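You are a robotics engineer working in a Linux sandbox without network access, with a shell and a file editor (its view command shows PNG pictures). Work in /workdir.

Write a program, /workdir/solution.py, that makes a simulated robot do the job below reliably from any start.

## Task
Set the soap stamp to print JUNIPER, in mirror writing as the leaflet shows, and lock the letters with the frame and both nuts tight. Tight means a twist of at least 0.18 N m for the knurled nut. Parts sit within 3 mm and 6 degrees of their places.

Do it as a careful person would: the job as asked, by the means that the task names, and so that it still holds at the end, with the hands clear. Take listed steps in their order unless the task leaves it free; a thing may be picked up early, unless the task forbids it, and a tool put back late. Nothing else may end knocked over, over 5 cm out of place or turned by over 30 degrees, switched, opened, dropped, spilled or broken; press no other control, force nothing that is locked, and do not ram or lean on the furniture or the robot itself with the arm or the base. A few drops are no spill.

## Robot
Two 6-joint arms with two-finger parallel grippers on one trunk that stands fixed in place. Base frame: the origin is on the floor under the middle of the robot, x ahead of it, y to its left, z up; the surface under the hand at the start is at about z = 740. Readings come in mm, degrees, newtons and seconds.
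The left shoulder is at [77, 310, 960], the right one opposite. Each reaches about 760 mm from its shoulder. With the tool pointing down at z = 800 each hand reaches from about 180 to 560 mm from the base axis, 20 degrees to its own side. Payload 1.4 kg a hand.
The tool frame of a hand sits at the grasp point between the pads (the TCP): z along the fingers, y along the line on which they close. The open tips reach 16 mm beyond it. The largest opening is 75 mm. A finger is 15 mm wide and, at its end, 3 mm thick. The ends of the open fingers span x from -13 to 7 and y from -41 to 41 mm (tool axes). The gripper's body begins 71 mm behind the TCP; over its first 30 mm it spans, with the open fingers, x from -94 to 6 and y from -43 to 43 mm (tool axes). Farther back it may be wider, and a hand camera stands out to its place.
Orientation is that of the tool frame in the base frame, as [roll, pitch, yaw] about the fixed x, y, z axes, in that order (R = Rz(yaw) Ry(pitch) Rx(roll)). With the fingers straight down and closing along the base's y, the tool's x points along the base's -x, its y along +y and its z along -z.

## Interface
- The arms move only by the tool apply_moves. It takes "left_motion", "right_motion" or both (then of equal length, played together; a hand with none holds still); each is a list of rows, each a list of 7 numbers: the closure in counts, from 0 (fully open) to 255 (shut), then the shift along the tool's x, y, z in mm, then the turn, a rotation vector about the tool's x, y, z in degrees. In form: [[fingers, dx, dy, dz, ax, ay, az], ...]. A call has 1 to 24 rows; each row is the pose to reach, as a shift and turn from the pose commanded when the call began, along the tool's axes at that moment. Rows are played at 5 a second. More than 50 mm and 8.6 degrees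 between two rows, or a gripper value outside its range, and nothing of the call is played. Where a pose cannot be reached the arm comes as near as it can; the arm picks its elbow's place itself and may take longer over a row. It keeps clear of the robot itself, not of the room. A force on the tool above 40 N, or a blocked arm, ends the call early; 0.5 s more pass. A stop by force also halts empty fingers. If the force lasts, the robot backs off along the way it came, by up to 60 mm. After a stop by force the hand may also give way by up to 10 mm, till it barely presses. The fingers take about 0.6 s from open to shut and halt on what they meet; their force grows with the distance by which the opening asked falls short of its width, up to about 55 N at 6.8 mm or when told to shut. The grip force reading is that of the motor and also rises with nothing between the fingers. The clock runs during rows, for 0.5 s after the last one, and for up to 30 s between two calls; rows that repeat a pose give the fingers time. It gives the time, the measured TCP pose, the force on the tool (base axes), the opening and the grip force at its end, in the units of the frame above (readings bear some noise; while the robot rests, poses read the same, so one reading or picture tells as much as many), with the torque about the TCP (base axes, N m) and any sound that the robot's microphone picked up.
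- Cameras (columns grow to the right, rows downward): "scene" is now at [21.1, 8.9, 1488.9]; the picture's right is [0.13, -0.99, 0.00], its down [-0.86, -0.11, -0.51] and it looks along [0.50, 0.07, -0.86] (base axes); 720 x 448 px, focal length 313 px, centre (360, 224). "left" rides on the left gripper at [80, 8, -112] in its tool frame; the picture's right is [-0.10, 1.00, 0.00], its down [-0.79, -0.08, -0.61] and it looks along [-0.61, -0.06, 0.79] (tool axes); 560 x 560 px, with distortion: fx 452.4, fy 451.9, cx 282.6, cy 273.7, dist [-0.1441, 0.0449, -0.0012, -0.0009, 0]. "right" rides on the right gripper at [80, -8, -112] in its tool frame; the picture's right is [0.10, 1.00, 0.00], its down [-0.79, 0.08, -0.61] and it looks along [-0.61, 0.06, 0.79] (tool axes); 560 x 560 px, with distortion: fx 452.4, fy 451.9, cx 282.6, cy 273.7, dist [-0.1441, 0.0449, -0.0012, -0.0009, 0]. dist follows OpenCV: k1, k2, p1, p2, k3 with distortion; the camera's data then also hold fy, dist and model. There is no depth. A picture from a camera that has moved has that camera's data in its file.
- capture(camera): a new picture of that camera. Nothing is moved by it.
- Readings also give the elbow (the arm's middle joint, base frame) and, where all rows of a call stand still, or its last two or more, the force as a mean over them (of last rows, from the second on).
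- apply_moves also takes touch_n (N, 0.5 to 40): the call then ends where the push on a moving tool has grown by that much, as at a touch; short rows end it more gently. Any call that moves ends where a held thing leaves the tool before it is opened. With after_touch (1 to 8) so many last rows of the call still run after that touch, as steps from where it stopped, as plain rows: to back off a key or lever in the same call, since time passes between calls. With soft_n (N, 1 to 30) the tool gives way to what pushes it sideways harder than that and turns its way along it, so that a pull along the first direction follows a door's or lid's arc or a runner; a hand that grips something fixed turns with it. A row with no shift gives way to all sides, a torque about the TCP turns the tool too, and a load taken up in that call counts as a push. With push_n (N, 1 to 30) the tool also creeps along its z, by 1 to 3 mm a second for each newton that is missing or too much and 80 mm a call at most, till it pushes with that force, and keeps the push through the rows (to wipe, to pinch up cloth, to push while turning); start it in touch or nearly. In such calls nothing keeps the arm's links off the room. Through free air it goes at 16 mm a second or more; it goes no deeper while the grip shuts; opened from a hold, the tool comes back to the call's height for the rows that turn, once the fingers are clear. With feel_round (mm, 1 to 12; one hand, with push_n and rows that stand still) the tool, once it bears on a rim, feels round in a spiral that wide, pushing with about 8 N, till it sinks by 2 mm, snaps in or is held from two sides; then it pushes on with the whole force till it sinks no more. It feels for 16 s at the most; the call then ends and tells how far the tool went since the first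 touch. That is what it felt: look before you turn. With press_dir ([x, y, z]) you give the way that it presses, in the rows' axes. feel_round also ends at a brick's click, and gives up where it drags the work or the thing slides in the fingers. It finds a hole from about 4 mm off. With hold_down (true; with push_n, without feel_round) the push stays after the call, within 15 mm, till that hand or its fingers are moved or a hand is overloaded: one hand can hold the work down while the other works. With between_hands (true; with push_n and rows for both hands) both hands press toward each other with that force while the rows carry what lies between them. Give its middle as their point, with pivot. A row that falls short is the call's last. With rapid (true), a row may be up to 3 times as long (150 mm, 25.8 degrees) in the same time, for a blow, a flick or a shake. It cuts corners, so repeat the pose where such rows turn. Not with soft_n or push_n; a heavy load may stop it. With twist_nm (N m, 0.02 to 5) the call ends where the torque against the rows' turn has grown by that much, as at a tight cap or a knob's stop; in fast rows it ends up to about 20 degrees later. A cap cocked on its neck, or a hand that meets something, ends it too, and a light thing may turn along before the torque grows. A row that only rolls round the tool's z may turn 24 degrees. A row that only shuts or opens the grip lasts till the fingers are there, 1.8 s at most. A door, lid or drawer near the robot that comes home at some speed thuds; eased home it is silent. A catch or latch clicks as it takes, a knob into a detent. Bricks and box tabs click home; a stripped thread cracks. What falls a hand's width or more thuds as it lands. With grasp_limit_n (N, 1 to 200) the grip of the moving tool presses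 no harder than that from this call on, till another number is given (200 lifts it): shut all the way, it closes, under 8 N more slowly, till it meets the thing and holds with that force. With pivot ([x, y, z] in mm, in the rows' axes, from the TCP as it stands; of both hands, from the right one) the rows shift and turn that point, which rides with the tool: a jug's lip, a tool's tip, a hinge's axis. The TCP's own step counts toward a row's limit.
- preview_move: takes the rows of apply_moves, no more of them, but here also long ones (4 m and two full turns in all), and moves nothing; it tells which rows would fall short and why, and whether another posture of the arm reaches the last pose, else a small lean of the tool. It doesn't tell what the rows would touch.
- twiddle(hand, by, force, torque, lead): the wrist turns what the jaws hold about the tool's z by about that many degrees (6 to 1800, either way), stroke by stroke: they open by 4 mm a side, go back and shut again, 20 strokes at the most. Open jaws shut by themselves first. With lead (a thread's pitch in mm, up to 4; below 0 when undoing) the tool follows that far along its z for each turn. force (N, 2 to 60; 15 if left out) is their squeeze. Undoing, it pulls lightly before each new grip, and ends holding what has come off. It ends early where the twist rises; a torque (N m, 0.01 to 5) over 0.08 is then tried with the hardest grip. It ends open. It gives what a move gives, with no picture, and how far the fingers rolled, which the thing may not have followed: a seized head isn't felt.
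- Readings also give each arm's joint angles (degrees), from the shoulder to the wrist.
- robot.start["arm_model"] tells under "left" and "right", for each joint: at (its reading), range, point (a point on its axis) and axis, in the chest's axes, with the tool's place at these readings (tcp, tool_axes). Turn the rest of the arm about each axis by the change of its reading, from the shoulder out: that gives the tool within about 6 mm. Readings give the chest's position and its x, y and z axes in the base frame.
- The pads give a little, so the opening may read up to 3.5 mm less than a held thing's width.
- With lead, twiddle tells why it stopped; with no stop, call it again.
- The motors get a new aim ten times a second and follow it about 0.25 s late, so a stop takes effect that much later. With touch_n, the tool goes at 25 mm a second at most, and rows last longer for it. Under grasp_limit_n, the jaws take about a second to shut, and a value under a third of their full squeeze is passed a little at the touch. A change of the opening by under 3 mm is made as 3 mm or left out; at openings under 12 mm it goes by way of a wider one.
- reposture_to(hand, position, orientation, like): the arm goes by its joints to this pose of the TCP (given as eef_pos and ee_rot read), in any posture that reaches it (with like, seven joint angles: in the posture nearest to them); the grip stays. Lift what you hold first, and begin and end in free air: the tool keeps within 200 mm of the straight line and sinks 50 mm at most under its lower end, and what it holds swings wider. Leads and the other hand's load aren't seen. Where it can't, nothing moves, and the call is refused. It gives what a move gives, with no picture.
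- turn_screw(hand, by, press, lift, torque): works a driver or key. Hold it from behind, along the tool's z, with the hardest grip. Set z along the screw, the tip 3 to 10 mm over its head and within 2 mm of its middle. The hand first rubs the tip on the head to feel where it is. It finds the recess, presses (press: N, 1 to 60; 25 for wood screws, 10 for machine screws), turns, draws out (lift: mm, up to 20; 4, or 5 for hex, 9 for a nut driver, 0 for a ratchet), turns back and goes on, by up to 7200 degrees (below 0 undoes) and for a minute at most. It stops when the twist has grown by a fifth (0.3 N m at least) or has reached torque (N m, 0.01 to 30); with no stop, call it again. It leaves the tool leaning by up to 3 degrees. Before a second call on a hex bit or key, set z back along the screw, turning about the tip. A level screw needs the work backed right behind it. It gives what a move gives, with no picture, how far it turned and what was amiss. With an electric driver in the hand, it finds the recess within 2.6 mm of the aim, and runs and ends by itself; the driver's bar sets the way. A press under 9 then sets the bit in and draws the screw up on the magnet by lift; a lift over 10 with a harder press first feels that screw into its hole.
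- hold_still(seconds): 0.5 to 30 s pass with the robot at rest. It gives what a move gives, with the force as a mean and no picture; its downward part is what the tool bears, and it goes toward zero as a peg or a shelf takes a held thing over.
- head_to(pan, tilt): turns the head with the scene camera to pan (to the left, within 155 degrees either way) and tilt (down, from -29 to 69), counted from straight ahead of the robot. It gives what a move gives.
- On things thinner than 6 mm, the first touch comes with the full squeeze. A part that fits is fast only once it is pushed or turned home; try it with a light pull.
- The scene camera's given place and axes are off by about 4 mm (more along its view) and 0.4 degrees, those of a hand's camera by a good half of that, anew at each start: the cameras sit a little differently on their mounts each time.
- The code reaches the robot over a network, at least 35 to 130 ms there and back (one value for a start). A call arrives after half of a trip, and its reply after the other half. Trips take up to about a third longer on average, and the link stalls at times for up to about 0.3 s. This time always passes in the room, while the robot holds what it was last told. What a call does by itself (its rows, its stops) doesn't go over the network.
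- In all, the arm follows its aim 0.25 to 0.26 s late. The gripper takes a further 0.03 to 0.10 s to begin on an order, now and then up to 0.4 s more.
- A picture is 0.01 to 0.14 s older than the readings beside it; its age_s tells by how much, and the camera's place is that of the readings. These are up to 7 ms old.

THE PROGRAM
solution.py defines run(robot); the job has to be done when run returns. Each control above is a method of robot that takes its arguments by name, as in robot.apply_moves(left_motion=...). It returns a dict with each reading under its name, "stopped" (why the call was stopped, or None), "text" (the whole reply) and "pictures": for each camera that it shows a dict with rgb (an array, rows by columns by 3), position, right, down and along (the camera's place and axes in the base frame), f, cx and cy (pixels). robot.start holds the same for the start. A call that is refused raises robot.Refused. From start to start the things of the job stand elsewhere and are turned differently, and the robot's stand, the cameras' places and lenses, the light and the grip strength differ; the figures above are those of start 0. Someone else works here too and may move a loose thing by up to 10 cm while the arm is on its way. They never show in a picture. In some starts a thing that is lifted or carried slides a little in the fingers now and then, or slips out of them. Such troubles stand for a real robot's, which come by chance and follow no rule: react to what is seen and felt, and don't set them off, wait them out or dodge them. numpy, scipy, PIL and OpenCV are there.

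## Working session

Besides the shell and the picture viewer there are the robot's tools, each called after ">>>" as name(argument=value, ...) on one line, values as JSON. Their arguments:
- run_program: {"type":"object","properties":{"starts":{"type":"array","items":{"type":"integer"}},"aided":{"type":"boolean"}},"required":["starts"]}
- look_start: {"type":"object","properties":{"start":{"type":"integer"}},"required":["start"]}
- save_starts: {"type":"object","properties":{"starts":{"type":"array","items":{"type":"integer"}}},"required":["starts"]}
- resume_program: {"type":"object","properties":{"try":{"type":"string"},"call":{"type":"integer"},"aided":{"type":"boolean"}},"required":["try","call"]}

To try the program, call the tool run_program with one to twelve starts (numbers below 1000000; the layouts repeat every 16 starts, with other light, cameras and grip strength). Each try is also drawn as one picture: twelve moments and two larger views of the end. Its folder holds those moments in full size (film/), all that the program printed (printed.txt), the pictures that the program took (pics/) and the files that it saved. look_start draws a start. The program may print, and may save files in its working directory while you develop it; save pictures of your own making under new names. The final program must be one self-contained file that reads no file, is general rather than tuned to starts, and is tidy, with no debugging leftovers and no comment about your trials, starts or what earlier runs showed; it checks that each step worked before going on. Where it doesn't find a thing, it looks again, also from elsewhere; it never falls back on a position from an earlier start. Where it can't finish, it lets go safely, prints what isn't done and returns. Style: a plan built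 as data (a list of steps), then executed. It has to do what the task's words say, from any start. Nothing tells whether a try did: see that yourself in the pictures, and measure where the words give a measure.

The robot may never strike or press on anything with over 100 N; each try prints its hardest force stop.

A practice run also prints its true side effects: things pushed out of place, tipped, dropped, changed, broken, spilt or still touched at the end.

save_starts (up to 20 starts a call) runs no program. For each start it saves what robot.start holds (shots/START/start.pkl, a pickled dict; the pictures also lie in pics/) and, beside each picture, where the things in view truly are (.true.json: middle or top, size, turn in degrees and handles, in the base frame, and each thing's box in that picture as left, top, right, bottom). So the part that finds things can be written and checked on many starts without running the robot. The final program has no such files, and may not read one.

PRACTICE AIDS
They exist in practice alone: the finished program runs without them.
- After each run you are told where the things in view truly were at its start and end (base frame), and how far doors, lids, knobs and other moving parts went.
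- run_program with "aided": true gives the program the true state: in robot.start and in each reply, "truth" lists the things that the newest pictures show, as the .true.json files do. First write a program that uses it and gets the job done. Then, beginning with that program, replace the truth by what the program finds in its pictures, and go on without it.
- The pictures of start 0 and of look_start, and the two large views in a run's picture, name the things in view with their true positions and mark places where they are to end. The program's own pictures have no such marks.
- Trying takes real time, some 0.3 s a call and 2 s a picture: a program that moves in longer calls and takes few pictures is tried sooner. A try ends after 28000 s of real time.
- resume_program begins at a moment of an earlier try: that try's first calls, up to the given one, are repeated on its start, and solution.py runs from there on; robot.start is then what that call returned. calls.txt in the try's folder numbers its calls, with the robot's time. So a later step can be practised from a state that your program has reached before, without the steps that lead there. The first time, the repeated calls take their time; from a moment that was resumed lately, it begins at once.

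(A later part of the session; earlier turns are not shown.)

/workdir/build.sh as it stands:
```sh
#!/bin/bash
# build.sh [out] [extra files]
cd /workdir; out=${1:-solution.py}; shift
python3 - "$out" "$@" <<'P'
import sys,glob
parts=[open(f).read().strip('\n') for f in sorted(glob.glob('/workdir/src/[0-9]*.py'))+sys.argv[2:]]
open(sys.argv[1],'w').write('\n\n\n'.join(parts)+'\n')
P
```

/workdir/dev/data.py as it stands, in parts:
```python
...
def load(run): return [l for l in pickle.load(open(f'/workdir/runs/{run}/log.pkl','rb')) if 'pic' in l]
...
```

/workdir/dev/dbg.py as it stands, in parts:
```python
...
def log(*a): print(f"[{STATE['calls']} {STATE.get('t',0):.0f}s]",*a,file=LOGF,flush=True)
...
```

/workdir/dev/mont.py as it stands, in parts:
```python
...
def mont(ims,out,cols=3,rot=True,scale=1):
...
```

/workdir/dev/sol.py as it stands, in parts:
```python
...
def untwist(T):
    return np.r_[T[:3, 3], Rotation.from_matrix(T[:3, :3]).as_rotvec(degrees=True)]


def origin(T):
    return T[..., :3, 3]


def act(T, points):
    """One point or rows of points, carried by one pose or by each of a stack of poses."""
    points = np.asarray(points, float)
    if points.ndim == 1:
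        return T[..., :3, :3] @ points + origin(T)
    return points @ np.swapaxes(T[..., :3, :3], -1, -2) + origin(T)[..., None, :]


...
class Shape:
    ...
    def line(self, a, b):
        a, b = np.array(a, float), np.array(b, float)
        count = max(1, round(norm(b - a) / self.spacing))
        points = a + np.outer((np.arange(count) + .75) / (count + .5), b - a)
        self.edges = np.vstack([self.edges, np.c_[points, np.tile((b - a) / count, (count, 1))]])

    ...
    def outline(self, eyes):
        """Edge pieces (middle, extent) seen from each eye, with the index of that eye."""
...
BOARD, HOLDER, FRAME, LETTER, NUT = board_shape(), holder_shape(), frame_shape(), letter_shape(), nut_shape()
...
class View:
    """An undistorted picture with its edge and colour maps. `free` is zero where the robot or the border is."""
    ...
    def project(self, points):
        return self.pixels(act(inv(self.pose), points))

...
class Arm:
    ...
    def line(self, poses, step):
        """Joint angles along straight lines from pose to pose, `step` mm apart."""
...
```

```bash
cd /workdir && cat src/70_planning.py src/75_lookout.py; cat dev/dbg.py dev/x4.py dev/x3.py dev/ed.py dev/m.py dev/both.sh
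```

```text
# ---------------------------------------------------------------------------------------------------- planning

def strain(q):
    """What a posture costs: nothing in mid range, more near the joints' limits and infinity beyond them."""
    margin = np.minimum(q - JOINT_LOW, JOINT_HIGH - q)
    cost = 4 * (np.maximum(0, 1 - margin / (12, 12, 30, 12, 12, 12)) ** 2).sum(-1)
    return np.where((margin > 3).all(-1), cost, np.inf)


class Grasps:
    """The ways to hold a part: each pinch point and closing direction (rows) at each tilt of the tool (columns).

    A part that is set down askew by up to `slack` degrees about the closing direction falls into place.
    """

    STEP = 7.5

    def __init__(self, shape, families):
        rows = [(point, heading + flip, width, slack) for points, heading, width, slack in families
                for point in points for flip in (0, 180)]
        tilts = turn('y', np.arange(0, 360, self.STEP)) @ DOWN @ shift(*-PINCH)
        self.tools = np.array([shift(*point) @ turn('z', heading) @ tilts for point, heading, _, _ in rows])
        self.widths, self.slack = np.array([row[2:] for row in rows]).T
        pad = grid(np.arange(-28.5, 6, 1.5), [0], np.arange(-9, 16, 1.5))
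        pad = pad[pad[:, 0] > np.interp(pad[:, 2], [FINGER[1][0], FINGER[0][0]], [FINGER[1][1], FINGER[0][1]])]
        self.costs = np.zeros(self.tools.shape[:2])
        for row, (tools, width) in enumerate(zip(self.tools, self.widths)):
            area = (shape.distance(act(tools, pad + (0, width / 2 - .5, 0))) < 0).sum(1) * 1.5 ** 2
            fouls = shape.distance(act(tools, pad + (0, width / 2 + 2.7, 0))).min(1) < 2.6
            self.costs[row] = np.where(fouls | (area < 36), np.inf, (50 / (area + 1)) ** 2)


GRASPS = {LETTER: Grasps(LETTER, [(grid([-6, -3.5, 0, 3.5, 6], [0], [14.5, 17]), 0, 18, 15),
                                  (grid([0], [-4, 0, 4], [12, 16]), 90, 12, 23)]),
          NUT: Grasps(NUT, [(grid([0], [0], [9.5, 12, 15, 18]), 0, 2 * NUT_RADIUS, 15)]),
          FRAME: Grasps(FRAME, [(grid([-20, 0, 20], [0], [6, 8]), 0, 36, 0)])}
FINGER_ROOM, MOVE_COST = 12, 4


@dataclass
class Move:
    """One pick: the tool's pose in the part's frame, and the tool's pose for setting it down if that is needed."""
    side: str
    grasp: np.ndarray
    width: float
    stopover: np.ndarray = None
    rest: np.ndarray = None


def twins(shape, T):
    """The poses that serve as well as T."""
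    return T @ turn('z', np.arange(0, 360, {LETTER: 360, FRAME: 180, NUT: 15}[shape]))


class Planner:
    """Chooses grasps, places to regrasp, points of view and ways through the air."""

    def __init__(self, world):
        self.world, self.calibration = world, world.calibration
        self.chance = np.random.default_rng(0)

    def free_spots(self, thing):
        """The roomiest spot on each third of the board."""
        spots = []
        for third in np.split(np.linspace(-165, 165, 33), 3):
            places = act(self.world.board, grid(third, np.linspace(-36, 36, 7), [BOARD_TOP]))
            gaps = [other.shape.distance(act(inv(other.pose), places + (0, 0, 8))) for other in self.world.things
                    if other is not thing]
            gaps.append(FRAME.distance(act(shift(0, -31, -BOARD_TOP) @ inv(self.world.board), places)) + 5)
            spots.append(places[np.argmax(np.minimum(np.min(gaps, 0), 55) - .03 * norm(places - places.mean(0), axis=1))])
        return np.array(spots)

    def stopovers(self, thing):
        """Groups of like poses in which the part can be set down to take it anew."""
        shape, headings = thing.shape, turn('z', np.arange(0, 360, 30))
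        lying = headings @ turn('y', 90)
        if shape is LETTER:
            groups = list(np.r_[headings, lying, lying @ turn('z', 180)][:36 if tilt_of(thing.pose) > 60 else 12, None])
        else:
            groups = [headings] + [T @ turn('z', [0, 180]) for T in lying]
        return [np.array([shift(*spot - (*act(T, shape.middle)[:2], act(T, shape.corners())[:, 2].min())) @ T
                          for T in group]) for spot in self.free_spots(thing) for group in groups]

    def posture_costs(self, shape, poses):
        """The cost of each grasp (last two axes) with each arm at each pose of the part, obstacles aside."""
        grasps = GRASPS[shape]
        steepness = -np.einsum('nk,rck->nrc', poses[:, 2, :3], grasps.tools[..., :3, 2])
        n, row, column = np.nonzero((steepness > .62) & np.isfinite(grasps.costs))
        tools = poses[n] @ grasps.tools[row, column]
        costs = np.full((len(poses), 2) + grasps.costs.shape, np.inf, np.float32)
        for k, side in enumerate(SIDES):
            costs[n, k, row, column] = (strain(self.calibration.rough_angles(side, tools)) + grasps.costs[row, column]
                                        + 1 - steepness[n, row, column] + 4 * tools[:, 2, 1] ** 2)
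        return costs

    def crowding(self, thing, tools, width):
        """What it costs that the hand comes near other things at these poses."""
        gaps = self.world.clearance(act(tools, hand_points(width, width + FINGER_ROOM)), thing)
        return np.where(gaps > 1.2, 7 / np.maximum(gaps, 1) ** 2, np.inf)

    def grasp_costs(self, thing, poses):
        grasps, costs = GRASPS[thing.shape], self.posture_costs(thing.shape, poses)
        for width in set(grasps.widths):
            n, row, column = np.nonzero(np.isfinite(costs).any(1) & (grasps.widths == width)[:, None])
            costs[n, :, row, column] += self.crowding(thing, poses[n] @ grasps.tools[row, column], width)[:, None]
        return costs

    def first_move(self, thing, goals, whim=0.0):
        """The first move of the cheapest chain of picks that brings the part to one of the goal poses."""
        grasps, starts = GRASPS[thing.shape], twins(thing.shape, thing.pose)
        first, last = self.grasp_costs(thing, starts), self.grasp_costs(thing, goals).min(0)
        first += whim * self.chance.random(first.shape[:2] + (1,) + first.shape[3:])
        if thing.shape is LETTER:
            last[:, grasps.widths < 18] = np.inf

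        def move(onward):
            n, arm, row, column = np.unravel_index(np.argmin(first + onward), first.shape)
            grasp = inv(thing.pose) @ starts[n] @ grasps.tools[row, column]
            return Move(list(SIDES)[arm], grasp, grasps.widths[row]), (arm, row, column)

        direct = (first + last).min()
        if np.isinf(first.min() + last.min()) or (thing.shape is FRAME and np.isinf(direct)):
            raise Setback('no grasp is within reach')
        if thing.shape is FRAME or direct <= first.min() + last.min() + MOVE_COST:
            return move(last)[0]

        groups = self.stopovers(thing)
        poses, bounds = np.concatenate(groups), np.cumsum([0] + [len(group) for group in groups])
        costs = self.posture_costs(thing.shape, poses)
        checked = np.zeros((len(poses), len(grasps.widths)), bool)
        slips = range(-3, 4)
        fines = [np.where(abs(k) * Grasps.STEP <= grasps.slack, (k * Grasps.STEP / grasps.slack) ** 2, np.inf)[:, None]
                 for k in slips]
        while True:
            held = np.minimum.reduceat(costs, bounds[:-1])
            onward, totals = [last], []
            for _ in range(3):
                totals.append(held + (held + onward[-1]).min((1, 2, 3), keepdims=True) + MOVE_COST)
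                best = totals[-1].min(0)
                onward.append(np.min([last] + [np.roll(best, -k, -1) + fine for k, fine in zip(slips, fines)], 0))
            if np.isinf((first + onward[-1]).min()):
                raise Setback('no chain of grasps leads to its place')
            result, (arm, row, column) = move(onward[-1])
            used = []
            while onward.pop()[arm, row, column] < last[arm, row, column]:
                columns = (column + np.array(slips)) % grasps.costs.shape[1]
                options = totals.pop()[:, arm, row, columns] + [fine[row, 0] for fine in fines]
                group, slip = np.unravel_index(options.argmin(), options.shape)
                members = costs[bounds[group]:bounds[group + 1]]
                n = bounds[group] + members[:, arm, row, columns[slip]].argmin()
                if not used:
                    result.stopover, result.rest = poses[n] @ grasps.tools[row, columns[slip]], poses[n]
                used.append((n, row))
                n, arm, row, column = np.unravel_index((members + onward[-1]).argmin(), members.shape)
                used.append((bounds[group] + n, row))
            if all(checked[use] for use in used):
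                return result
            for n, row in used:
                if not checked[n, row]:
                    columns = np.isfinite(costs[n, :, row]).any(0)
                    fine = self.crowding(thing, poses[n] @ grasps.tools[row, columns], grasps.widths[row])
                    costs[n, :, row][:, columns] += fine
                    checked[n, row] = True

    def way(self, arm, goal, load=None):
        """Joint angles of a low but clear way to the goal angles; `load` is a held thing."""
        points = hand_points(round(arm.width))
        if load:
            points = np.vstack([points, act(inv(arm.tool) @ load.pose, load.shape.edges[:, :3])])
        ends = [self.calibration.arm_pose(arm.side, q) for q in (arm.q, goal)]
        for level in (0, 805, 820, 840, 870, 910, 960):
            raised = [shift(z=max(0, level - T[2, 3])) @ T for T in ends]
            a, b = (arm.angles(T) for T in raised)
            if np.isnan([a, b]).any():
                continue
            count = 3 + int(max(norm(origin(raised[0] - raised[1])) / 10, abs(a - b).max() / 2.3))
            swung = np.array([tool_pose(arm.side, q) for q in np.linspace(a, b, count)])
            detour = np.linspace(origin(swung[0]), origin(swung[-1]), count) - origin(swung)
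            for straightened in [(1, 1, 1), (0, 0, 1), (0, 0, 0)]:
                path = joint_angles(arm.side, pose(place=detour * straightened) @ swung)
                if ((path > np.minimum(JOINT_LOW, arm.q) - 1) & (path < np.maximum(JOINT_HIGH, arm.q) + 1)).all():
                    tools = np.array([self.calibration.arm_pose(arm.side, q) for q in path])
                    gaps = self.world.clearance(act(tools, points), load)
                    if gaps.min() > (9 if level < 840 else min(9, gaps[0] - 1, gaps[-1] - 1)):
                        return (arm.line([ends[0], raised[0]], 12) + list(path[::-3][::-1])
                                + arm.line([raised[1], ends[1]], 10))
        raise Setback('there is no clear way')

    def viewpoints(self, side, targets, distance):
        """Reachable tool poses from which the hand camera sees one of the targets above its fingers."""
        attitudes = pairs(pairs(turn('z', np.arange(0, 360, 22.5)), turn('x', [-20, 0, 20])),
                          turn('y', [-25, -10, 5, 20, 35]) @ DOWN)
        spot = origin(CAMERA_MOUNT[side]) + distance * unit(np.array([-.38, 0, 1]))
        tools = pairs(pose(place=targets), attitudes) @ shift(*-spot)
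        q = self.calibration.rough_angles(side, tools)
        keep = strain(q) < 1.5
        keep[keep] = self.world.clearance(act(tools[keep], hand_points(FULL_WIDTH)[::5]), enough=22) > 20
        return tools[keep], q[keep]
# ----------------------------------------------------------------------------------------------------- looking

WORK_AREA = grid(np.arange(-260, 261, 20), np.arange(-100, 141, 20), [15])


class Lookout:
    """Moves the cameras about and keeps the world up to date."""

    def __init__(self, robot):
        self.robot, self.world = robot, World()
        self.calibration, self.planner = self.world.calibration, Planner(self.world)
        self.arms = {side: Arm(robot, side, self.calibration) for side in SIDES}
        self.postures = {side: [] for side in SIDES}

    def go(self, arm, q, load=None):
        """Takes one arm to these joint angles, with the other one out of the way."""
        for other in self.arms.values():
            if other is not arm and abs(other.q - PARKED).max() > 5:
                self.park(other)
        if not arm.aim_known:
            arm.reposture(arm.q)
        held = load and inv(arm.tool) @ load.pose
        arm.follow(self.planner.way(arm, q, load))
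        if load:
            load.pose = arm.tool @ held

    def park(self, arm):
        if not arm.aim_known:
            arm.reposture(arm.q)
        arm.follow(self.planner.way(arm, PARKED))

    def overview(self):
        """Finds the board, the holder and the frame with the head's camera."""
        world, calibration = self.world, self.calibration
        for arm in self.arms.values():
            arm.reposture(PARKED) if arm.tool[2, 3] > 900 else self.park(arm)
        for head in [None, (0, 62), (20, 56), (-15, 56), (10, 68)]:
            if head:
                self.robot.head_to(pan=head[0], tilt=head[1])
            view = View(self.robot.capture(camera='scene')['pictures']['scene'])
            stated = view.pose
            for shape, colour in [(BOARD, 'wood'), (HOLDER, 'red')]:
                match = world.find_large(view, shape, colour, TABLE_Z)
                if match is None:
                    break
                with world.riding_along():
                    calibration.set_landmark(shape, match.pose)
                    calibration.see_landmark(view, view.free, 'scene', stated, shape)
            else:
                world.find_frame(view)
                return
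        raise Setback('the board and the holder are not in sight')

    def look(self, arm, load=None):
        """A picture from the hand, placed by the board and the holder in it."""
        view, calibration = View(self.robot.capture(camera=arm.side)['pictures'][arm.side]), self.calibration
        if arm.closure == 0 and len(self.postures[arm.side]) < 3:
            calibration.see_fingers(view, arm.side, FULL_WIDTH)
        self.postures[arm.side].append(arm.q)
        view.pose = calibration.camera_pose(arm.side, arm.q)
        hide_gripper(view, arm.tool, arm.width)
        held, free = load and inv(arm.tool) @ load.pose, self.world.unhidden(view, self.world.things)
        with self.world.riding_along():
            view.landmarks = {shape: calibration.see_landmark(view, free, arm.side, arm.q, shape)
                              for shape in (BOARD, HOLDER)}
        if load:
            load.pose = arm.tool @ held
        return view

    def look_at(self, points, weights, distance, sides=SIDES, liking=None):
        """Looks from a new angle at as many of the points as can be; `liking` rates the camera's places."""
        targets = points[self.planner.chance.choice(len(points), min(12, len(points)), False, weights / sum(weights))]
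        options = []
        for side in sides:
            tools, q = self.planner.viewpoints(side, targets, distance)
            cameras = tools @ CAMERA_MOUNT[side]
            x, y, depth = np.moveaxis(act(inv(cameras), points), -1, 0)
            shown = (abs(x) < np.where(y < -.13 * depth, .55, .18) * depth) & (abs(y / depth + .15) < .4) & (depth < 430)
            novelty = np.min([norm(q - seen, axis=1) for seen in self.postures[side][-6:]] + [np.full(len(q), 60)], 0)
            gain = shown @ weights * novelty / (600 + abs(q - self.arms[side].q).sum(1) + 150 * strain(q))
            gain = gain * (liking(origin(cameras)) if liking else 1)
            options += [(gain[k], side, q[k]) for k in np.argsort(-gain)[:1]]
        if not options:
            raise Setback('there is no point of view within reach')
        _, side, q = max(options, key=lambda option: option[0])
        self.go(self.arms[side], q)
        self.arms[side].set_fingers(FULL_WIDTH)
        return self.look(self.arms[side])

    def survey(self):
        """Shows each hand the board from several sides, which tells its errors, and notes what lies about."""
        self.overview()
        weights, views = np.where((abs(WORK_AREA[:, :2] - (0, 30)) < (200, 110)).all(1), 1, .5), []
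        for side in SIDES:
            weights = weights ** .3
            for _ in range(4):
                points = act(self.world.board, WORK_AREA)
                view = self.look_at(points, weights, 310, [side])
                weights = weights * np.where(view.shows(points), .4, 1)
                views.append((view, inv(self.world.board) @ view.pose))
        for view, from_board in views:
            view.pose = self.world.board @ from_board
            self.world.notice(view)

    def search(self, find, name):
        """Looks about till `find` gives a thing."""
        weights = np.ones(len(WORK_AREA))
        for distance in [310, 310, 280, 280, 250, 250, 220, 220, 220, 220]:
            if find():
                break
            points = act(self.world.board, WORK_AREA)
            view = self.look_at(points, weights, distance)
            self.world.notice(view)
            weights = weights * np.where(view.shows(points), .15, 1)
        if not find():
            raise Setback(f'{name} is not in sight')
        return find()

    def identified(self, char):
        """The block with this letter, looked at till it is sure which one it is and which way it faces."""
        for _ in range(10):
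            thing, doubtful = self.search(lambda: self.world.block(char), f'letter {char}')
            if doubtful is None:
                break

            def shows_faces(cameras):
                toward = unit(act(inv(doubtful.pose), cameras) - LETTER.middle)
                return (.1 + np.minimum(abs(toward[:, 1]), .7) + np.clip(toward[:, 2], 0, .7)) ** 3

            self.world.notice(self.look_at(doubtful.centre[None], np.ones(1), 205, liking=shows_faces))
        return thing
import pickle, time, os, traceback
cv2.setNumThreads(1)
np.set_printoptions(suppress=True,precision=2,linewidth=190)
LOGF=open('log.txt','w'); STATE={'n':0,'calls':0}
def log(*a): print(f"[{STATE['calls']} {STATE.get('t',0):.0f}s]",*a,file=LOGF,flush=True)
class Spy:
    def __init__(s,r): s.r=r; s.start=r.start; s.Refused=r.Refused
    def __getattr__(s,n):
        f=getattr(s.r,n)
        def g(**k):
            x=f(**k); STATE['calls']+=1; STATE['t']=x.get('time_s',STATE.get('t',0)); STATE['last']=x
            if 'truth' in x and n=='capture': STATE['truth']=x['truth']
            extra={a:b for a,b in x.items() if a not in s.start and a not in('truth','stopped','text')}
            if x.get('stopped') or (extra and n!='capture' and any('mean' not in e and 'allow' not in e for e in extra)): log('  ',n,x.get('stopped'),{a:b for a,b in extra.items() if 'mean' not in a and 'allow' not in a})
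            return x
        return g
def overlay(v,items,name):
    im=cv2.resize(v.rgb[:500,:,::-1],None,fx=2,fy=2,interpolation=cv2.INTER_CUBIC)
    for sh,T in items:
        P=sh.outline(origin(inv(T)@v.pose)[None])[0]
        for a,b in zip(v.project(act(T,P[:,:3]-P[:,3:]*.2))*2+.5,v.project(act(T,P[:,:3]+P[:,3:]*.2))*2+.5):
            cv2.line(im,tuple((a*16).clip(-1e5,1e5).astype(int)),tuple((b*16).clip(-1e5,1e5).astype(int)),(0,255,0),1,cv2.LINE_AA,4)
    cv2.imwrite(name,im,[cv2.IMWRITE_JPEG_QUALITY,88])
def show(job,v):
    w=job.world; overlay(v,[(BOARD,w.board),(HOLDER,w.holder)]+[(t.shape,t.pose) for t in w.things],f"v{STATE['calls']:04d}.jpg")
def truth(key):
    T=STATE.get('truth',[]); return [(t['name'][:8],t['centre'],t.get('yaw'),t.get('tilt')) for t in T if any(k in t['name'] for k in key.split(','))]
def run(robot):
    n=int(os.getcwd().split('start')[1]); robot=Spy(robot); job=Lookout(robot); w=job.world; D=[]; rng=np.random.default_rng(n)
    look=job.look
    def look2(arm,load=None):
        q0=arm.q; p0=robot.capture(camera=arm.side)['pictures'][arm.side] if len(D)<8 else None
        arm.play([arm.aim]*2); v=look(arm); D.append(dict(q0=q0,p0=p0,q=arm.q,aim=arm.aim,lead=arm.lead,pic=STATE['last']['pictures'][arm.side],pose=v.pose,board=w.board,holder=w.holder,truth=STATE['truth']))
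        log(arm.q,arm.q-q0,np.array([(m.edges,m.shown) for m in v.landmarks.values()]).ravel()); return v
    job.look=look2; job.overview(); a=job.arms['left']
    for k in range(20):
        if k<6: job.look_at(act(w.board,WORK_AREA),np.where((abs(WORK_AREA[:, :2] - (0, 30)) < (200, 110)).all(1), 1, .2),300,['left'])
        else: job.look_at(act(w.board,grid([-60,0,60],[50,80,110],[15])),np.ones(9),rng.uniform(210,260),['left'],liking=lambda c:rng.random(len(c))+2*unit(c-origin(w.holder))[:,2])
        if k>=14:
            for j in range(2): a.follow(np.linspace(a.q,a.q+rng.choice([-1,1],6)*1.2,4)[1:]); look2(a)
    pickle.dump(D,open('log.pkl','wb'))
def pick(job,thing,m):
    w=job.world; arm=job.arms[m.side]
    job.go(arm,arm.angles(shift(z=45)@thing.pose@m.grasp)); arm.set_fingers(m.width+FINGER_ROOM+2); arm.glide(shift(z=22)@thing.pose@m.grasp,5)
    v=job.look(arm); c=thing.centre; ok=w.revisit(v,thing); show(job,v); log('hover',ok,thing.centre-c,untwist(m.grasp@shift(*PINCH)))
    G=thing.pose@m.grasp; arm.glide(G); log('at',untwist(inv(G)@arm.tool))
    arm.set_fingers(0); log('grip',arm.width,arm.reply[m.side+'_gripper_force'],arm.force)
    held=clamped(thing.shape,inv(arm.tool)@thing.pose); arm.glide(shift(z=35)@G,7); thing.pose=arm.tool@held
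    return arm,inhand(job,arm,thing,inv(held))
def inhand(job,arm,thing,g):
    thing.pose=arm.tool@inv(g); r0=untwist(inv(job.world.holder)@thing.pose)
    v=job.look(arm,thing); m=sight_in_hand(v,thing.shape,arm.tool,inv(g)); d=untwist(inv(thing.pose)@m.pose); thing.pose=m.pose; show(job,v)
    log('   read',r0[:3],'seen',untwist(inv(job.world.holder)@thing.pose),'slip',d,'%.2f'%m.edges,np.array([x.edges for x in v.landmarks.values()]),'F',arm.force); return inv(thing.pose)@arm.tool
def press(arm,point,force,rows=3):
    e=arm.effort(point,force); arm.play(list(np.linspace(arm.aim,arm.q+e,rows+1)[1:])+[arm.q+e])
def run(robot):
    n=int(os.getcwd().split('start')[1]); robot=Spy(robot); job=Lookout(robot); w=job.world; job.survey(); rng=np.random.default_rng(0)
    if n in(11,27):
        th=w.all(NUT)[0]; S=lambda z,x=0,y=0:w.holder@shift(-68+x,y,z)@Z
        m=job.planner.first_move(th,twins(NUT,w.holder@shift(-68,0,41))); arm,g=pick(job,th,m)
        opts=twins(NUT,w.holder@shift(-68,0,41)); k=np.argmin([np.nan_to_num(abs(arm.angles(T@m.grasp)[5]),nan=999) for T in opts]); Z=turn('z',15*k)
        job.go(arm,arm.angles(S(65)@g),th); g=inhand(job,arm,th,g)
        arm.glide(S(45)@g,2); g=inhand(job,arm,th,g)
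        if n==11:
            for k in range(30):
                arm.glide(S(40)@g,1.5); press(arm,origin(S(41)),(0,0,-6)); g=inhand(job,arm,th,g); r=origin(inv(S(41))@th.pose); log(k,'%.1f'%norm(r[:2]),[t for t in truth('nut') if t[1][2]>765])
                if k>12 and norm(r[:2])<.7: break
                arm.glide(S(50)@g,4)
        else:
            r=robot.apply_moves(**{arm.side+'_motion':[[255,0,0,0,0,0,0]]*5},push_n=8,feel_round=5); arm.read(r); g=inhand(job,arm,th,g); log(truth('nut'))
        for k in range(8):
            r=robot.twiddle(hand=arm.side,by=360,force=20,torque=.22,lead=1.0); arm.read(r); log(origin(arm.tool),arm.moment)
            v=job.look(arm); th.pose=refine(v,v.free,NUT,th.pose,[.3,.3,3,1,1,1]).pose; show(job,v); log(untwist(inv(w.holder)@th.pose),truth('holder,nut'))
            if r['stopped']: break
        arm.aim=arm.q; arm.closure=255*(1-arm.width/75); arm.glide(shift(z=50)@arm.tool,6)
    if n==43:
        th=w.all(FRAME)[0]; m=job.planner.first_move(th,twins(FRAME,w.holder@shift(z=23))); arm,g=pick(job,th,m)
        Z=turn('z',0 if (w.holder[:3,0]@th.pose[:3,0])>0 else 180); S=lambda z:w.holder@shift(z=z)@Z
        job.go(arm,arm.angles(S(65)@g),th); g=inhand(job,arm,th,g)
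        arm.glide(S(46)@g,2); g=inhand(job,arm,th,g)
        for k in range(16):
            arm.glide(S(37)@g,1.5); g=inhand(job,arm,th,g); log(k,act(inv(w.holder)@th.pose@Z,[[-68,0,0],[68,0,0]]).ravel()-[-68,0,41,68,0,41],truth('frame'))
            arm.glide(S(50)@g,4)
        arm.glide(S(30)@g,1.5); arm.set_fingers(50); arm.glide(shift(z=50)@arm.tool,6); job.look(arm); log(truth('frame'))
    if n==75:
        a=job.arms['left']; G=lambda:w.holder@shift(z=12)@DOWN@turn('z',180)@shift(*-PINCH); D=[]
        job.go(a,a.angles(shift(z=45)@G())); job.look(a); a.glide(G()); a.set_fingers(0); q0=a.q
        for k in range(40):
            a.play(np.linspace(a.aim,q0+a.effort(origin(a.tool),rng.uniform([-6,-6,-22],[6,6,-6]),rng.uniform(-1,1,3)*[.2,.2,.4]),5)[1:]); D.append((a.aim,a.q,a.force,a.moment))
        pickle.dump(D,open('log.pkl','wb')); a.play([a.q]*3); a.set_fingers(75); a.glide(shift(z=50)@a.tool,6)
    if n in(59,6):
      for i,ch in enumerate('JUNI'):
        th=job.identified(ch); goals=w.holder@shift((3-i)*12+1.5,0,15.5)@turn('x',[7])
        m=job.planner.first_move(th,goals)
        if m.rest is not None: th.pose=th.pose@turn('z',180); m=job.planner.first_move(th,goals)
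        arm,g=pick(job,th,m)
        H=lambda x,y,z:w.holder@shift((3-i)*12+1.5+x,-12.6+y,19+z)@turn('x',7)@shift(0,12,0)
        job.go(arm,arm.angles(H(-5,2,22)@g),th); g=inhand(job,arm,th,g)
        arm.glide(H(-5,2,-3)@g,2); g=inhand(job,arm,th,g)
        for F in [(0,0,-3),(0,-3,-2),(0,-1,-5),(3,0,-1),(1,0,-4)]:
            log(F); press(arm,origin(th.pose),w.holder[:3,:3]@F); g=inhand(job,arm,th,g)
        press(arm,origin(th.pose),(0,0,0),1)
        arm.set_fingers(28); arm.glide(shift(z=30)@arm.tool,6); th.base=HOLDER; v=job.look(arm); th.pose=w.sight(v,v.free,LETTER,th.centre,4).pose; show(job,v); log('final',untwist(inv(w.holder)@th.pose),truth('holder,letter '+ch.lower()))
import glob
def rep(a,b,n=1):
    hits=[(f,open(f).read().count(a)) for f in glob.glob('/workdir/src/*.py')]; hits=[h for h in hits if h[1]]
    if sum(h[1] for h in hits)!=n: print('!!! MISMATCH',hits,a[:70]); return
    for f,_ in hits: s=open(f).read(); open(f,'w').write(s.replace(a,b))
def between(a,z,b):
    """replace from the start of a up to (not including) z"""
    hits=[f for f in glob.glob('/workdir/src/*.py') if a in open(f).read()]
    if len(hits)!=1 or open(hits[0]).read().count(a)!=1: print('!!! MISMATCH',hits,a[:70]); return
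    s=open(hits[0]).read(); i=s.index(a); j=s.index(z,i+len(a)) if z else len(s); open(hits[0],'w').write(s[:i]+b+s[j:])
# m.py run cols "x0,y0,x1,y1" scale ids...
import sys,cv2,glob; sys.path.insert(0,'/workdir/dev')
from mont import mont
x0,y0,x1,y1=map(int,sys.argv[3].split(',')); ims=[]
for k in sys.argv[5:]:
    r=sys.argv[1]
    if ':' in k: s,k=k.split(':'); r=r+'_start'+s
    else: r+='*'
    f=glob.glob(f'/workdir/runs/{r}/v{int(k):04d}.jpg')[0]; im=cv2.imread(f)[y0:y1,x0:x1].copy(); cv2.putText(im,f.split('start')[1][:-4],(4,20),0,.7,(0,255,255),2); ims.append(im)
mont(ims,'/workdir/tmp/m.png',int(sys.argv[2]),False,float(sys.argv[4]))
#!/bin/bash
cd /workdir; ./build.sh dev/sol.py; cd dev; f=$1; shift
python3 $f 0 "$@" > ../tmp/a.txt 2>&1 & python3 $f 1 "$@" >../tmp/b.txt 2>&1; wait; cat ../tmp/a.txt ../tmp/b.txt
```

View /workdir/start0/pics/000_scene.png

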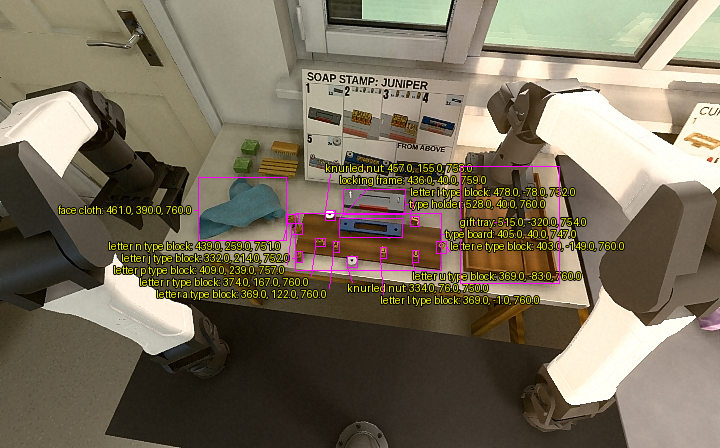

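```bash
cd /workdir && cat runs/015_start6/log.txt | cut -c1-170; echo; cat runs/015_start8/log.txt | cut -c1-170 | head -40; cat dev/mont.py dev/data.py; python3 -c "
import pickle
D=pickle.load(open('runs/015_start6/log.pkl','rb'))
p=D[0]['pic']; print({k:v for k,v in p.items() if k!='rgb'}); print([ (t['name'],t['centre'],t.get('yaw'),t.get('size')) for t in D[0]['truth']])
"
```

```text
[7 8s] [-12.81  15.43 111.1   43.41  60.46 -28.08] [-0.02 -0.    0.03 -0.01 -0.   -0.02] [0.47 0.53 0.6  0.94]
[11 17s] [ 41.    -0.67 122.92  38.   104.54  38.52] [ 0.01 -0.01  0.03 -0.02  0.    0.01] [0.65 0.71 0.71 0.76]
[15 21s] [ 56.91  36.03  80.57  66.32 118.27  52.12] [ 0.01  0.02 -0.03  0.02 -0.    0.01] [0.62 0.5  0.7  0.92]
[19 26s] [ 40.25  23.27  95.29  65.93 107.74  -4.02] [ 0.    0.03 -0.04  0.01 -0.    0.  ] [0.67 0.4  0.63 0.72]
[23 31s] [ 3.98 34.21 77.62 72.22 67.38  1.71] [ 0.   -0.07  0.09 -0.12  0.    0.  ] [0.7  0.58 0.69 0.92]
[28 39s] [ 19.44  35.97  71.17  75.24  92.05 -71.28] [0. 0. 0. 0. 0. 0.] [0.72 0.54 0.69 0.83]
[32 44s] [ 41.65  44.65  87.21  47.31 122.25 -94.88] [ 0.    0.01  0.01 -0.02  0.    0.  ] [0.66 0.36 0.65 0.91]
[36 48s] [  31.8    26.21  117.55   12.82  103.1  -103.9 ] [-0.01  0.    0.05 -0.06 -0.   -0.  ] [0.72 0.27 0.64 0.88]
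[39 53s] [   7.58   31.69  100.43   34.76   58.74 -107.1 ] [ 0.01  0.   -0.   -0.01  0.    0.02] [0.74 0.47 0.78 0.82]
[43 62s] [12.79 42.76 76.78 61.54 82.67 79.24] [ 0.02  0.03 -0.07  0.06  0.   -0.09] [0.72 0.31 0.62 0.94]
[46 66s] [ 14.93  17.03 123.93  14.65  73.62 103.35] [ 0.    0.01  0.01 -0.02  0.    0.  ] [0.62 0.37 0.65 0.89]
[49 71s] [-1.38 37.01 86.3  54.01 67.13 19.75] [ 0.    0.01 -0.05  0.03  0.    0.  ] [0.51 0.32 0.65 0.97]
[52 77s] [ 13.54  30.41  93.63  50.3   79.54 -54.69] [ 0.    0.01  0.01 -0.02  0.    0.  ] [0.71 0.49 0.62 0.88]
[55 82s] [  33.89   41.22   82.33   53.16  106.9  -102.82] [ 0.03  0.03 -0.08  0.06  0.    0.03] [0.64 0.48 0.84 0.89]
[58 86s] [  31.61   23.49  118.     15.23  102.91 -104.17] [-0.    0.07 -0.09  0.12  0.02  0.02] [0.68 0.3  0.64 0.9 ]
[61 89s] [  32.83   22.32  117.26   14.04  101.72 -105.49] [0. 0. 0. 0. 0. 0.] [0.72 0.28 0.62 0.91]
[64 92s] [  33.88   23.6   118.96   12.51  102.56 -104.39] [-0.   -0.01  0.05 -0.04 -0.   -0.  ] [0.73 0.26 0.65 0.87]
[67 99s] [ 26.41  22.94 110.74  24.09  98.81  23.04] [-0.02  0.06 -0.11  0.14 -0.05 -0.  ] [0.4  0.06 0.74 0.93]
[70 102s] [ 25.08  22.06 111.68  25.37  99.85  24.16] [-0.03  0.04 -0.05  0.08 -0.09 -0.11] [0.77 0.06 0.73 0.89]
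[73 104s] [ 26.21  23.52 112.8   24.28 101.01  23.05] [ 0.    0.01  0.01 -0.02  0.    0.  ] [0.68 0.07 0.75 0.84]
[76 110s] [ 13.73  21.51 116.05  18.41  73.08 102.11] [-0.02  0.03 -0.05  0.05 -0.05 -0.11] [0.91 0.21 0.46 1.  ]
[79 112s] [ 12.38  20.66 114.71  17.58  74.14 100.76] [-0.03 -0.05  0.09 -0.15 -0.08  0.05] [0.96 0.2  0.4  1.  ]
[82 115s] [ 13.62  19.49 115.97  18.35  75.31 101.95] [-0.02  0.03 -0.05  0.05 -0.05 -0.11] [0.95 0.21 0.47 1.  ]
[85 119s] [14.4  48.27 63.91 70.78 82.9  58.39] [-0.01  0.17 -0.25  0.22 -0.03 -0.03] [0.72 0.26 0.37 0.96]
[88 122s] [13.03 49.35 65.3  71.54 83.87 59.73] [-0.02 -0.07  0.13 -0.14 -0.05 -0.01] [0.68 0.3  0.62 0.92]
[91 125s] [14.24 48.4  66.76 70.25 84.76 60.85] [ 0.04 -0.01 -0.04 -0.01  0.08  0.04] [0.73 0.31 0.62 0.91]
[94 131s] [ 21.32  45.77  72.47  64.01  92.05 -69.81] [0. 0. 0. 0. 0. 0.] [0.54 0.4  0.68 0.81]
[97 134s] [ 20.08  47.18  71.34  63.2   90.83 -68.49] [ 0.02  0.06 -0.11  0.05 -0.    0.01] [0.49 0.39 0.71 0.82]
[100 137s] [ 21.36  46.18  72.9   61.86  89.65 -69.74] [ 0.04  0.02 -0.01  0.03  0.09  0.04] [0.58 0.37 0.7  0.83]
[103 141s] [ 16.78  20.26 118.05  20.03  84.12 -75.32] [ 0.04 -0.01  0.08 -0.17  0.04  0.05] [0.66 0.3  0.61 0.89]
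[106 144s] [ 18.31  19.39 119.12  18.97  85.51 -73.94] [ 0.01 -0.    0.03 -0.03  0.    0.  ] [0.69 0.31 0.62 0.9 ]
[109 147s] [ 17.16  18.22 118.13  17.88  86.49 -75.09] [-0.07 -0.04 -0.06  0.08 -0.12 -0.02] [0.77 0.28 0.65 1.  ]

[7 9s] [  3.22  13.94 113.44  46.75  59.24 -35.35] [ 0.   -0.01 -0.01  0.02  0.    0.  ] [0.87 0.66 0.69 1.  ]
[11 15s] [ 18.4    1.21 121.4   47.53  70.4   36.56] [ 0.01 -0.02  0.02 -0.    0.    0.01] [0.87 0.64 0.64 0.83]
[15 19s] [ 68.08   8.84 114.98  46.63 111.21  60.86] [ 0.01  0.02 -0.02  0.01  0.    0.01] [0.77 0.79 0.68 0.9 ]
[19 24s] [ 61.37  29.12  87.01  72.11 112.45 102.84] [-0.    0.27 -0.3   0.43 -0.    0.52] [0.8  0.44 0.74 0.93]
[23 29s] [ 62.92  29.74  85.96  76.09 105.96  15.09] [ 0.03 -0.05  0.06 -0.03  0.02 -0.08] [0.85 0.55 0.66 0.58]
[27 35s] [16.23 31.55 82.21 66.42 68.13 10.57] [-0.01 -0.    0.02 -0.02  0.   -0.01] [0.92 0.53 0.64 0.95]
[31 39s] [31.6  46.68 69.17 66.01 83.77 71.61] [ 0.01  0.01 -0.02  0.01 -0.    0.01] [0.82 0.22 0.64 0.95]
[35 43s] [ 12.32  36.55 105.73  25.42  51.43  73.11] [ 0.01  0.05 -0.09  0.16  0.03 -0.06] [0.82 0.14 0.27 1.  ]
[40 57s] [ 43.28  29.79 106.73  24.16  93.4  -96.38] [ 0.   -0.01 -0.01  0.02  0.    0.  ] [0.47 0.37 0.78 0.86]
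[43 61s] [ 43.42  50.11  64.57  65.57  93.86 -96.75] [ 0.    0.04 -0.07  0.03 -0.    0.  ] [0.76 0.48 0.75 0.84]
[46 66s] [ 51.51  49.24  75.4   60.09 116.4  -38.81] [-0.02  0.01 -0.07  0.11 -0.08  0.  ] [0.88 0.27 0.64 0.85]
[49 70s] [ 52.09  51.36  61.77  68.39 110.97  22.93] [ 0.02 -0.06  0.04 -0.07  0.04  0.02] [0.78 0.13 0.79 0.98]
[52 74s] [27.26 53.19 54.2  76.98 68.82 -1.86] [ 0.03  0.02 -0.06  0.03  0.1   0.03] [0.8  0.46 0.59 0.91]
[55 79s] [32.49 45.33 65.97 70.53 83.86 72.5 ] [ 0.01 -0.02  0.04 -0.02 -0.    0.01] [0.8  0.3  0.65 0.98]
[58 83s] [ 39.29  20.2  113.43  26.17  96.76  79.44] [ 0.01 -0.01  0.02 -0.    0.    0.01] [0.1  0.03 0.79 1.  ]
[61 86s] [ 38.1   21.49 114.79  24.92  97.58  80.67] [ 0.01  0.01  0.04 -0.05  0.    0.01] [0.39 0.01 0.8  0.99]
[64 88s] [ 39.35  20.35 113.8   26.31  98.84  82.15] [ 0.01  0.01 -0.02  0.01  0.    0.01] [0.   0.   0.79 1.  ]
[67 93s] [ 45.93  16.53 112.6   28.08  98.83  16.31] [ 0.   -0.01 -0.01  0.02  0.    0.  ] [0.8  0.21 0.8  0.99]
[70 96s] [ 44.59  17.73 111.95  26.89  99.75  14.75] [ 0.02 -0.06  0.09 -0.12  0.04  0.01] [0.78 0.15 0.79 1.  ]
[73 99s] [ 43.17  19.03 111.25  27.82  98.34  13.33] [-0.01  0.08 -0.11  0.12 -0.03 -0.  ] [0.74 0.16 0.78 0.99]
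[76 103s] [ 46.94  28.19 100.46  41.87 106.59 -49.  ] [ 0.01  0.01 -0.03  0.03  0.    0.01] [0.82 0.37 0.64 0.95]
[79 106s] [ 48.18  29.21  99.75  40.9  105.42 -47.67] [ 0.01  0.02 -0.02  0.01  0.    0.01] [0.88 0.37 0.62 0.92]
[82 109s] [ 49.49  28.32  98.36  40.05 106.76 -48.71] [ 0.05  0.01 -0.06  0.06  0.15  0.01] [0.87 0.35 0.66 0.86]
[85 113s] [ 42.78  49.91  60.96  69.44  93.77 -97.48] [-0.01  0.02 -0.04  0.02  0.   -0.01] [0.79 0.54 0.74 0.85]
[88 116s] [ 41.5   48.86  60.12  68.23  94.93 -98.92] [-0.02 -0.13  0.05 -0.15  0.06 -0.14] [0.82 0.57 0.65 0.94]
[91 118s] [  42.68   47.54   62.23   68.92   93.83 -100.38] [ 0.03 -0.1   0.04  0.06  0.    0.03] [0.79 0.58 0.72 0.88]
[95 127s] [31.49 47.63 68.89 65.38 83.78 71.19] [-0.01 -0.01  0.02 -0.01  0.   -0.01] [0.74 0.21 0.66 0.95]
[98 130s] [30.37 48.99 67.83 64.44 82.69 70.07] [-0.01  0.04 -0.09  0.06  0.   -0.01] [0.8  0.16 0.66 0.95]
[101 132s] [29.24 50.27 69.5  65.28 81.65 68.62] [-0.   -0.03  0.06 -0.03  0.   -0.  ] [0.81 0.2  0.64 0.92]
[104 136s] [18.36 47.23 74.02 57.92 68.51 12.41] [ 0.    0.04 -0.11  0.08  0.    0.  ] [0.65 0.27 0.65 0.9 ]
[107 139s] [17.05 46.39 72.92 56.79 69.45 11.28] [-0.01 -0.01 -0.04  0.01  0.01  0.09] [0.82 0.26 0.33 0.99]
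[110 141s] [15.9  45.64 71.7  55.82 70.57 12.41] [-0.   -0.02 -0.15 -0.05 -0.06  0.  ] [0.73 0.14 0.34 1.  ]
import sys,cv2,numpy as np
def mont(ims,out,cols=3,rot=True,scale=1):
    ims=[cv2.imread(i) if isinstance(i,str) else i for i in ims]
    ims=[(i[::-1,::-1] if rot else i) for i in ims]
    h=max(i.shape[0] for i in ims); w=max(i.shape[1] for i in ims)
    ims=[np.pad(i,((0,h-i.shape[0]),(0,w-i.shape[1]),(0,0))) for i in ims]
    while len(ims)%cols: ims.append(ims[0]*0)
    m=np.vstack([np.hstack(ims[k:k+cols]) for k in range(0,len(ims),cols)])
    if scale!=1: m=cv2.resize(m,None,fx=scale,fy=scale,interpolation=cv2.INTER_CUBIC if scale>1 else cv2.INTER_AREA)
    cv2.imwrite(out,m)
if __name__=='__main__':
    mont(sys.argv[3:],'tmp/m.png',int(sys.argv[1]),True,float(sys.argv[2]))
import sys; sys.path.insert(0,'/workdir/dev')
from base1 import *; from mont import mont; import cv2, json
def load(run): return [l for l in pickle.load(open(f'/workdir/runs/{run}/log.pkl','rb')) if 'pic' in l]
RUNS=['006_start0','006_start1','005_start3','006_start10','006_start12']
def proj(pic,P):
    R=np.array([pic['right'],pic['down'],pic['along']]); X=(np.array(P)-pic['position'])@R.T
    K=np.array([[pic['f'],0,pic['cx']],[0,pic.get('fy',pic['f']),pic['cy']],[0,0,1]])
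    return cv2.projectPoints(X.reshape(-1,1,3),np.zeros(3),np.zeros(3),K,np.array(pic.get('dist',np.zeros(5))))[0].reshape(-1,2)
def crop(im,u,r,size):
    M=np.array([[size/2/r,0,size/2-u[0]*size/2/r],[0,size/2/r,size/2-u[1]*size/2/r]])
    return cv2.warpAffine(im,M,(size,size),flags=cv2.INTER_CUBIC)
import glob
RUNS2=sorted(os.path.basename(p) for p in glob.glob('/workdir/runs/010_*'))
ALL=RUNS+RUNS2
{'position': array([293.7, 382.9, 947.5]), 'right': array([ 0.4423,  0.8424, -0.3077]), 'down': array([0.5228, 0.0366, 0.8517]), 'along': array([ 0.7287, -0.5376, -0.4242]), 'f': 452.4, 'cx': 282.6, 'cy': 273.7, 'fy': 451.9, 'dist': array([-0.1441,  0.0449, -0.0012, -0.0009,  0.    ]), 'model': 'radial', 'age_s': 0.124}
[('type holder', [528.0, 140.0, 760.0], -90.0, [170.0, 56.0, 41.0]), ('letter j type block', [367.0, 267.0, 760.0], -180.0, [12.0, 24.0, 25.0]), ('letter u type block', [337.0, 43.0, 752.0], 2.0, [12.0, 24.0, 25.0]), ('letter n type block', [451.0, 328.0, 760.0], 103.0, [12.0, 24.0, 25.0]), ('letter i type block', [337.0, 121.0, 752.0], 180.0, [12.0, 24.0, 25.0]), ('letter p type block', [411.0, 343.0, 756.0], 162.0, [12.0, 24.0, 25.0]), ('letter e type block', [383.0, -12.0, 760.0], 39.0, [12.0, 24.0, 25.0]), ('letter r type block', [477.0, 123.0, 752.0], 21.0, [12.0, 24.0, 25.0]), ('locking frame', [436.0, 140.0, 759.0], -90.0, [164.0, 36.0, 8.0]), ('knurled nut', [451.0, 275.0, 758.0], -31.0, [26.0, 26.0, 20.0]), ('knurled nut', [351.0, 180.0, 758.0], 55.0, [26.0, 26.0, 20.0]), ('letter a type block', [369.0, 222.0, 760.0], -90.0, [12.0, 24.0, 25.0]), ('type board', [405.0, 140.0, 747.0], -90.0, [380.0, 120.0, 15.0]), ('face cloth', [461.0, 490.0, 760.0], None, None), ('letter l type block', [369.0, 99.0, 760.0], -90.0, [12.0, 24.0, 25.0]), ('new lavender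 soap bar', [323.0, -664.0, 770.0], -1.0, [89.0, 25.0, 60.0])]
```

```bash
cd /workdir && ./build.sh dev/sol.py && cat > dev/c0.py <<'E'
import sys,pickle,os; sys.path.insert(0,'/workdir/dev')
from sol import *
from mont import mont
np.set_printoptions(suppress=True,precision=2,linewidth=190)
def ov(v,items,sc=2):
    im=cv2.resize(v.rgb[:500,:,::-1],None,fx=sc,fy=sc,interpolation=cv2.INTER_CUBIC)
    for sh,T in items:
        P=sh.outline(origin(inv(T)@v.pose)[None])[0]
        for a,b in zip(v.project(act(T,P[:,:3]-P[:,3:]*.2))*sc+(sc-1)/2,v.project(act(T,P[:,:3]+P[:,3:]*.2))*sc+(sc-1)/2):
            cv2.line(im,tuple((a*16).clip(-1e5,1e5).astype(int)),tuple((b*16).clip(-1e5,1e5).astype(int)),(0,255,0),1,cv2.LINE_AA,4)
    return im
if __name__=='__main__':
    D=pickle.load(open(f'/workdir/runs/{sys.argv[1]}/log.pkl','rb')); ims=[]
    for k in map(int,sys.argv[2:]):
        d=D[k]; v=View(d['pic']); v.pose=d['pose']; ims.append(ov(v,[(BOARD,d['board']),(HOLDER,d['holder'])])); print(k,untwist(d['board']),untwist(d['holder']))
    mont(ims,'/workdir/tmp/m.png',2,False,.8)
E
python3 dev/c0.py 015_start6 0 2 11 26
```

```text
0 [401.97 138.3  740.    -0.    -0.   -90.22] [526.13 137.72 740.    -0.    -0.   -90.03]
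2 [403.76 136.96 740.    -0.    -0.   -90.21] [527.15 136.87 740.    -0.    -0.   -90.08]
11 [404.45 137.22 740.    -0.    -0.   -90.25] [527.98 137.41 740.    -0.    -0.   -90.18]
26 [404.33 137.47 740.    -0.    -0.   -90.27] [527.77 137.61 740.    -0.    -0.   -90.2 ]
```

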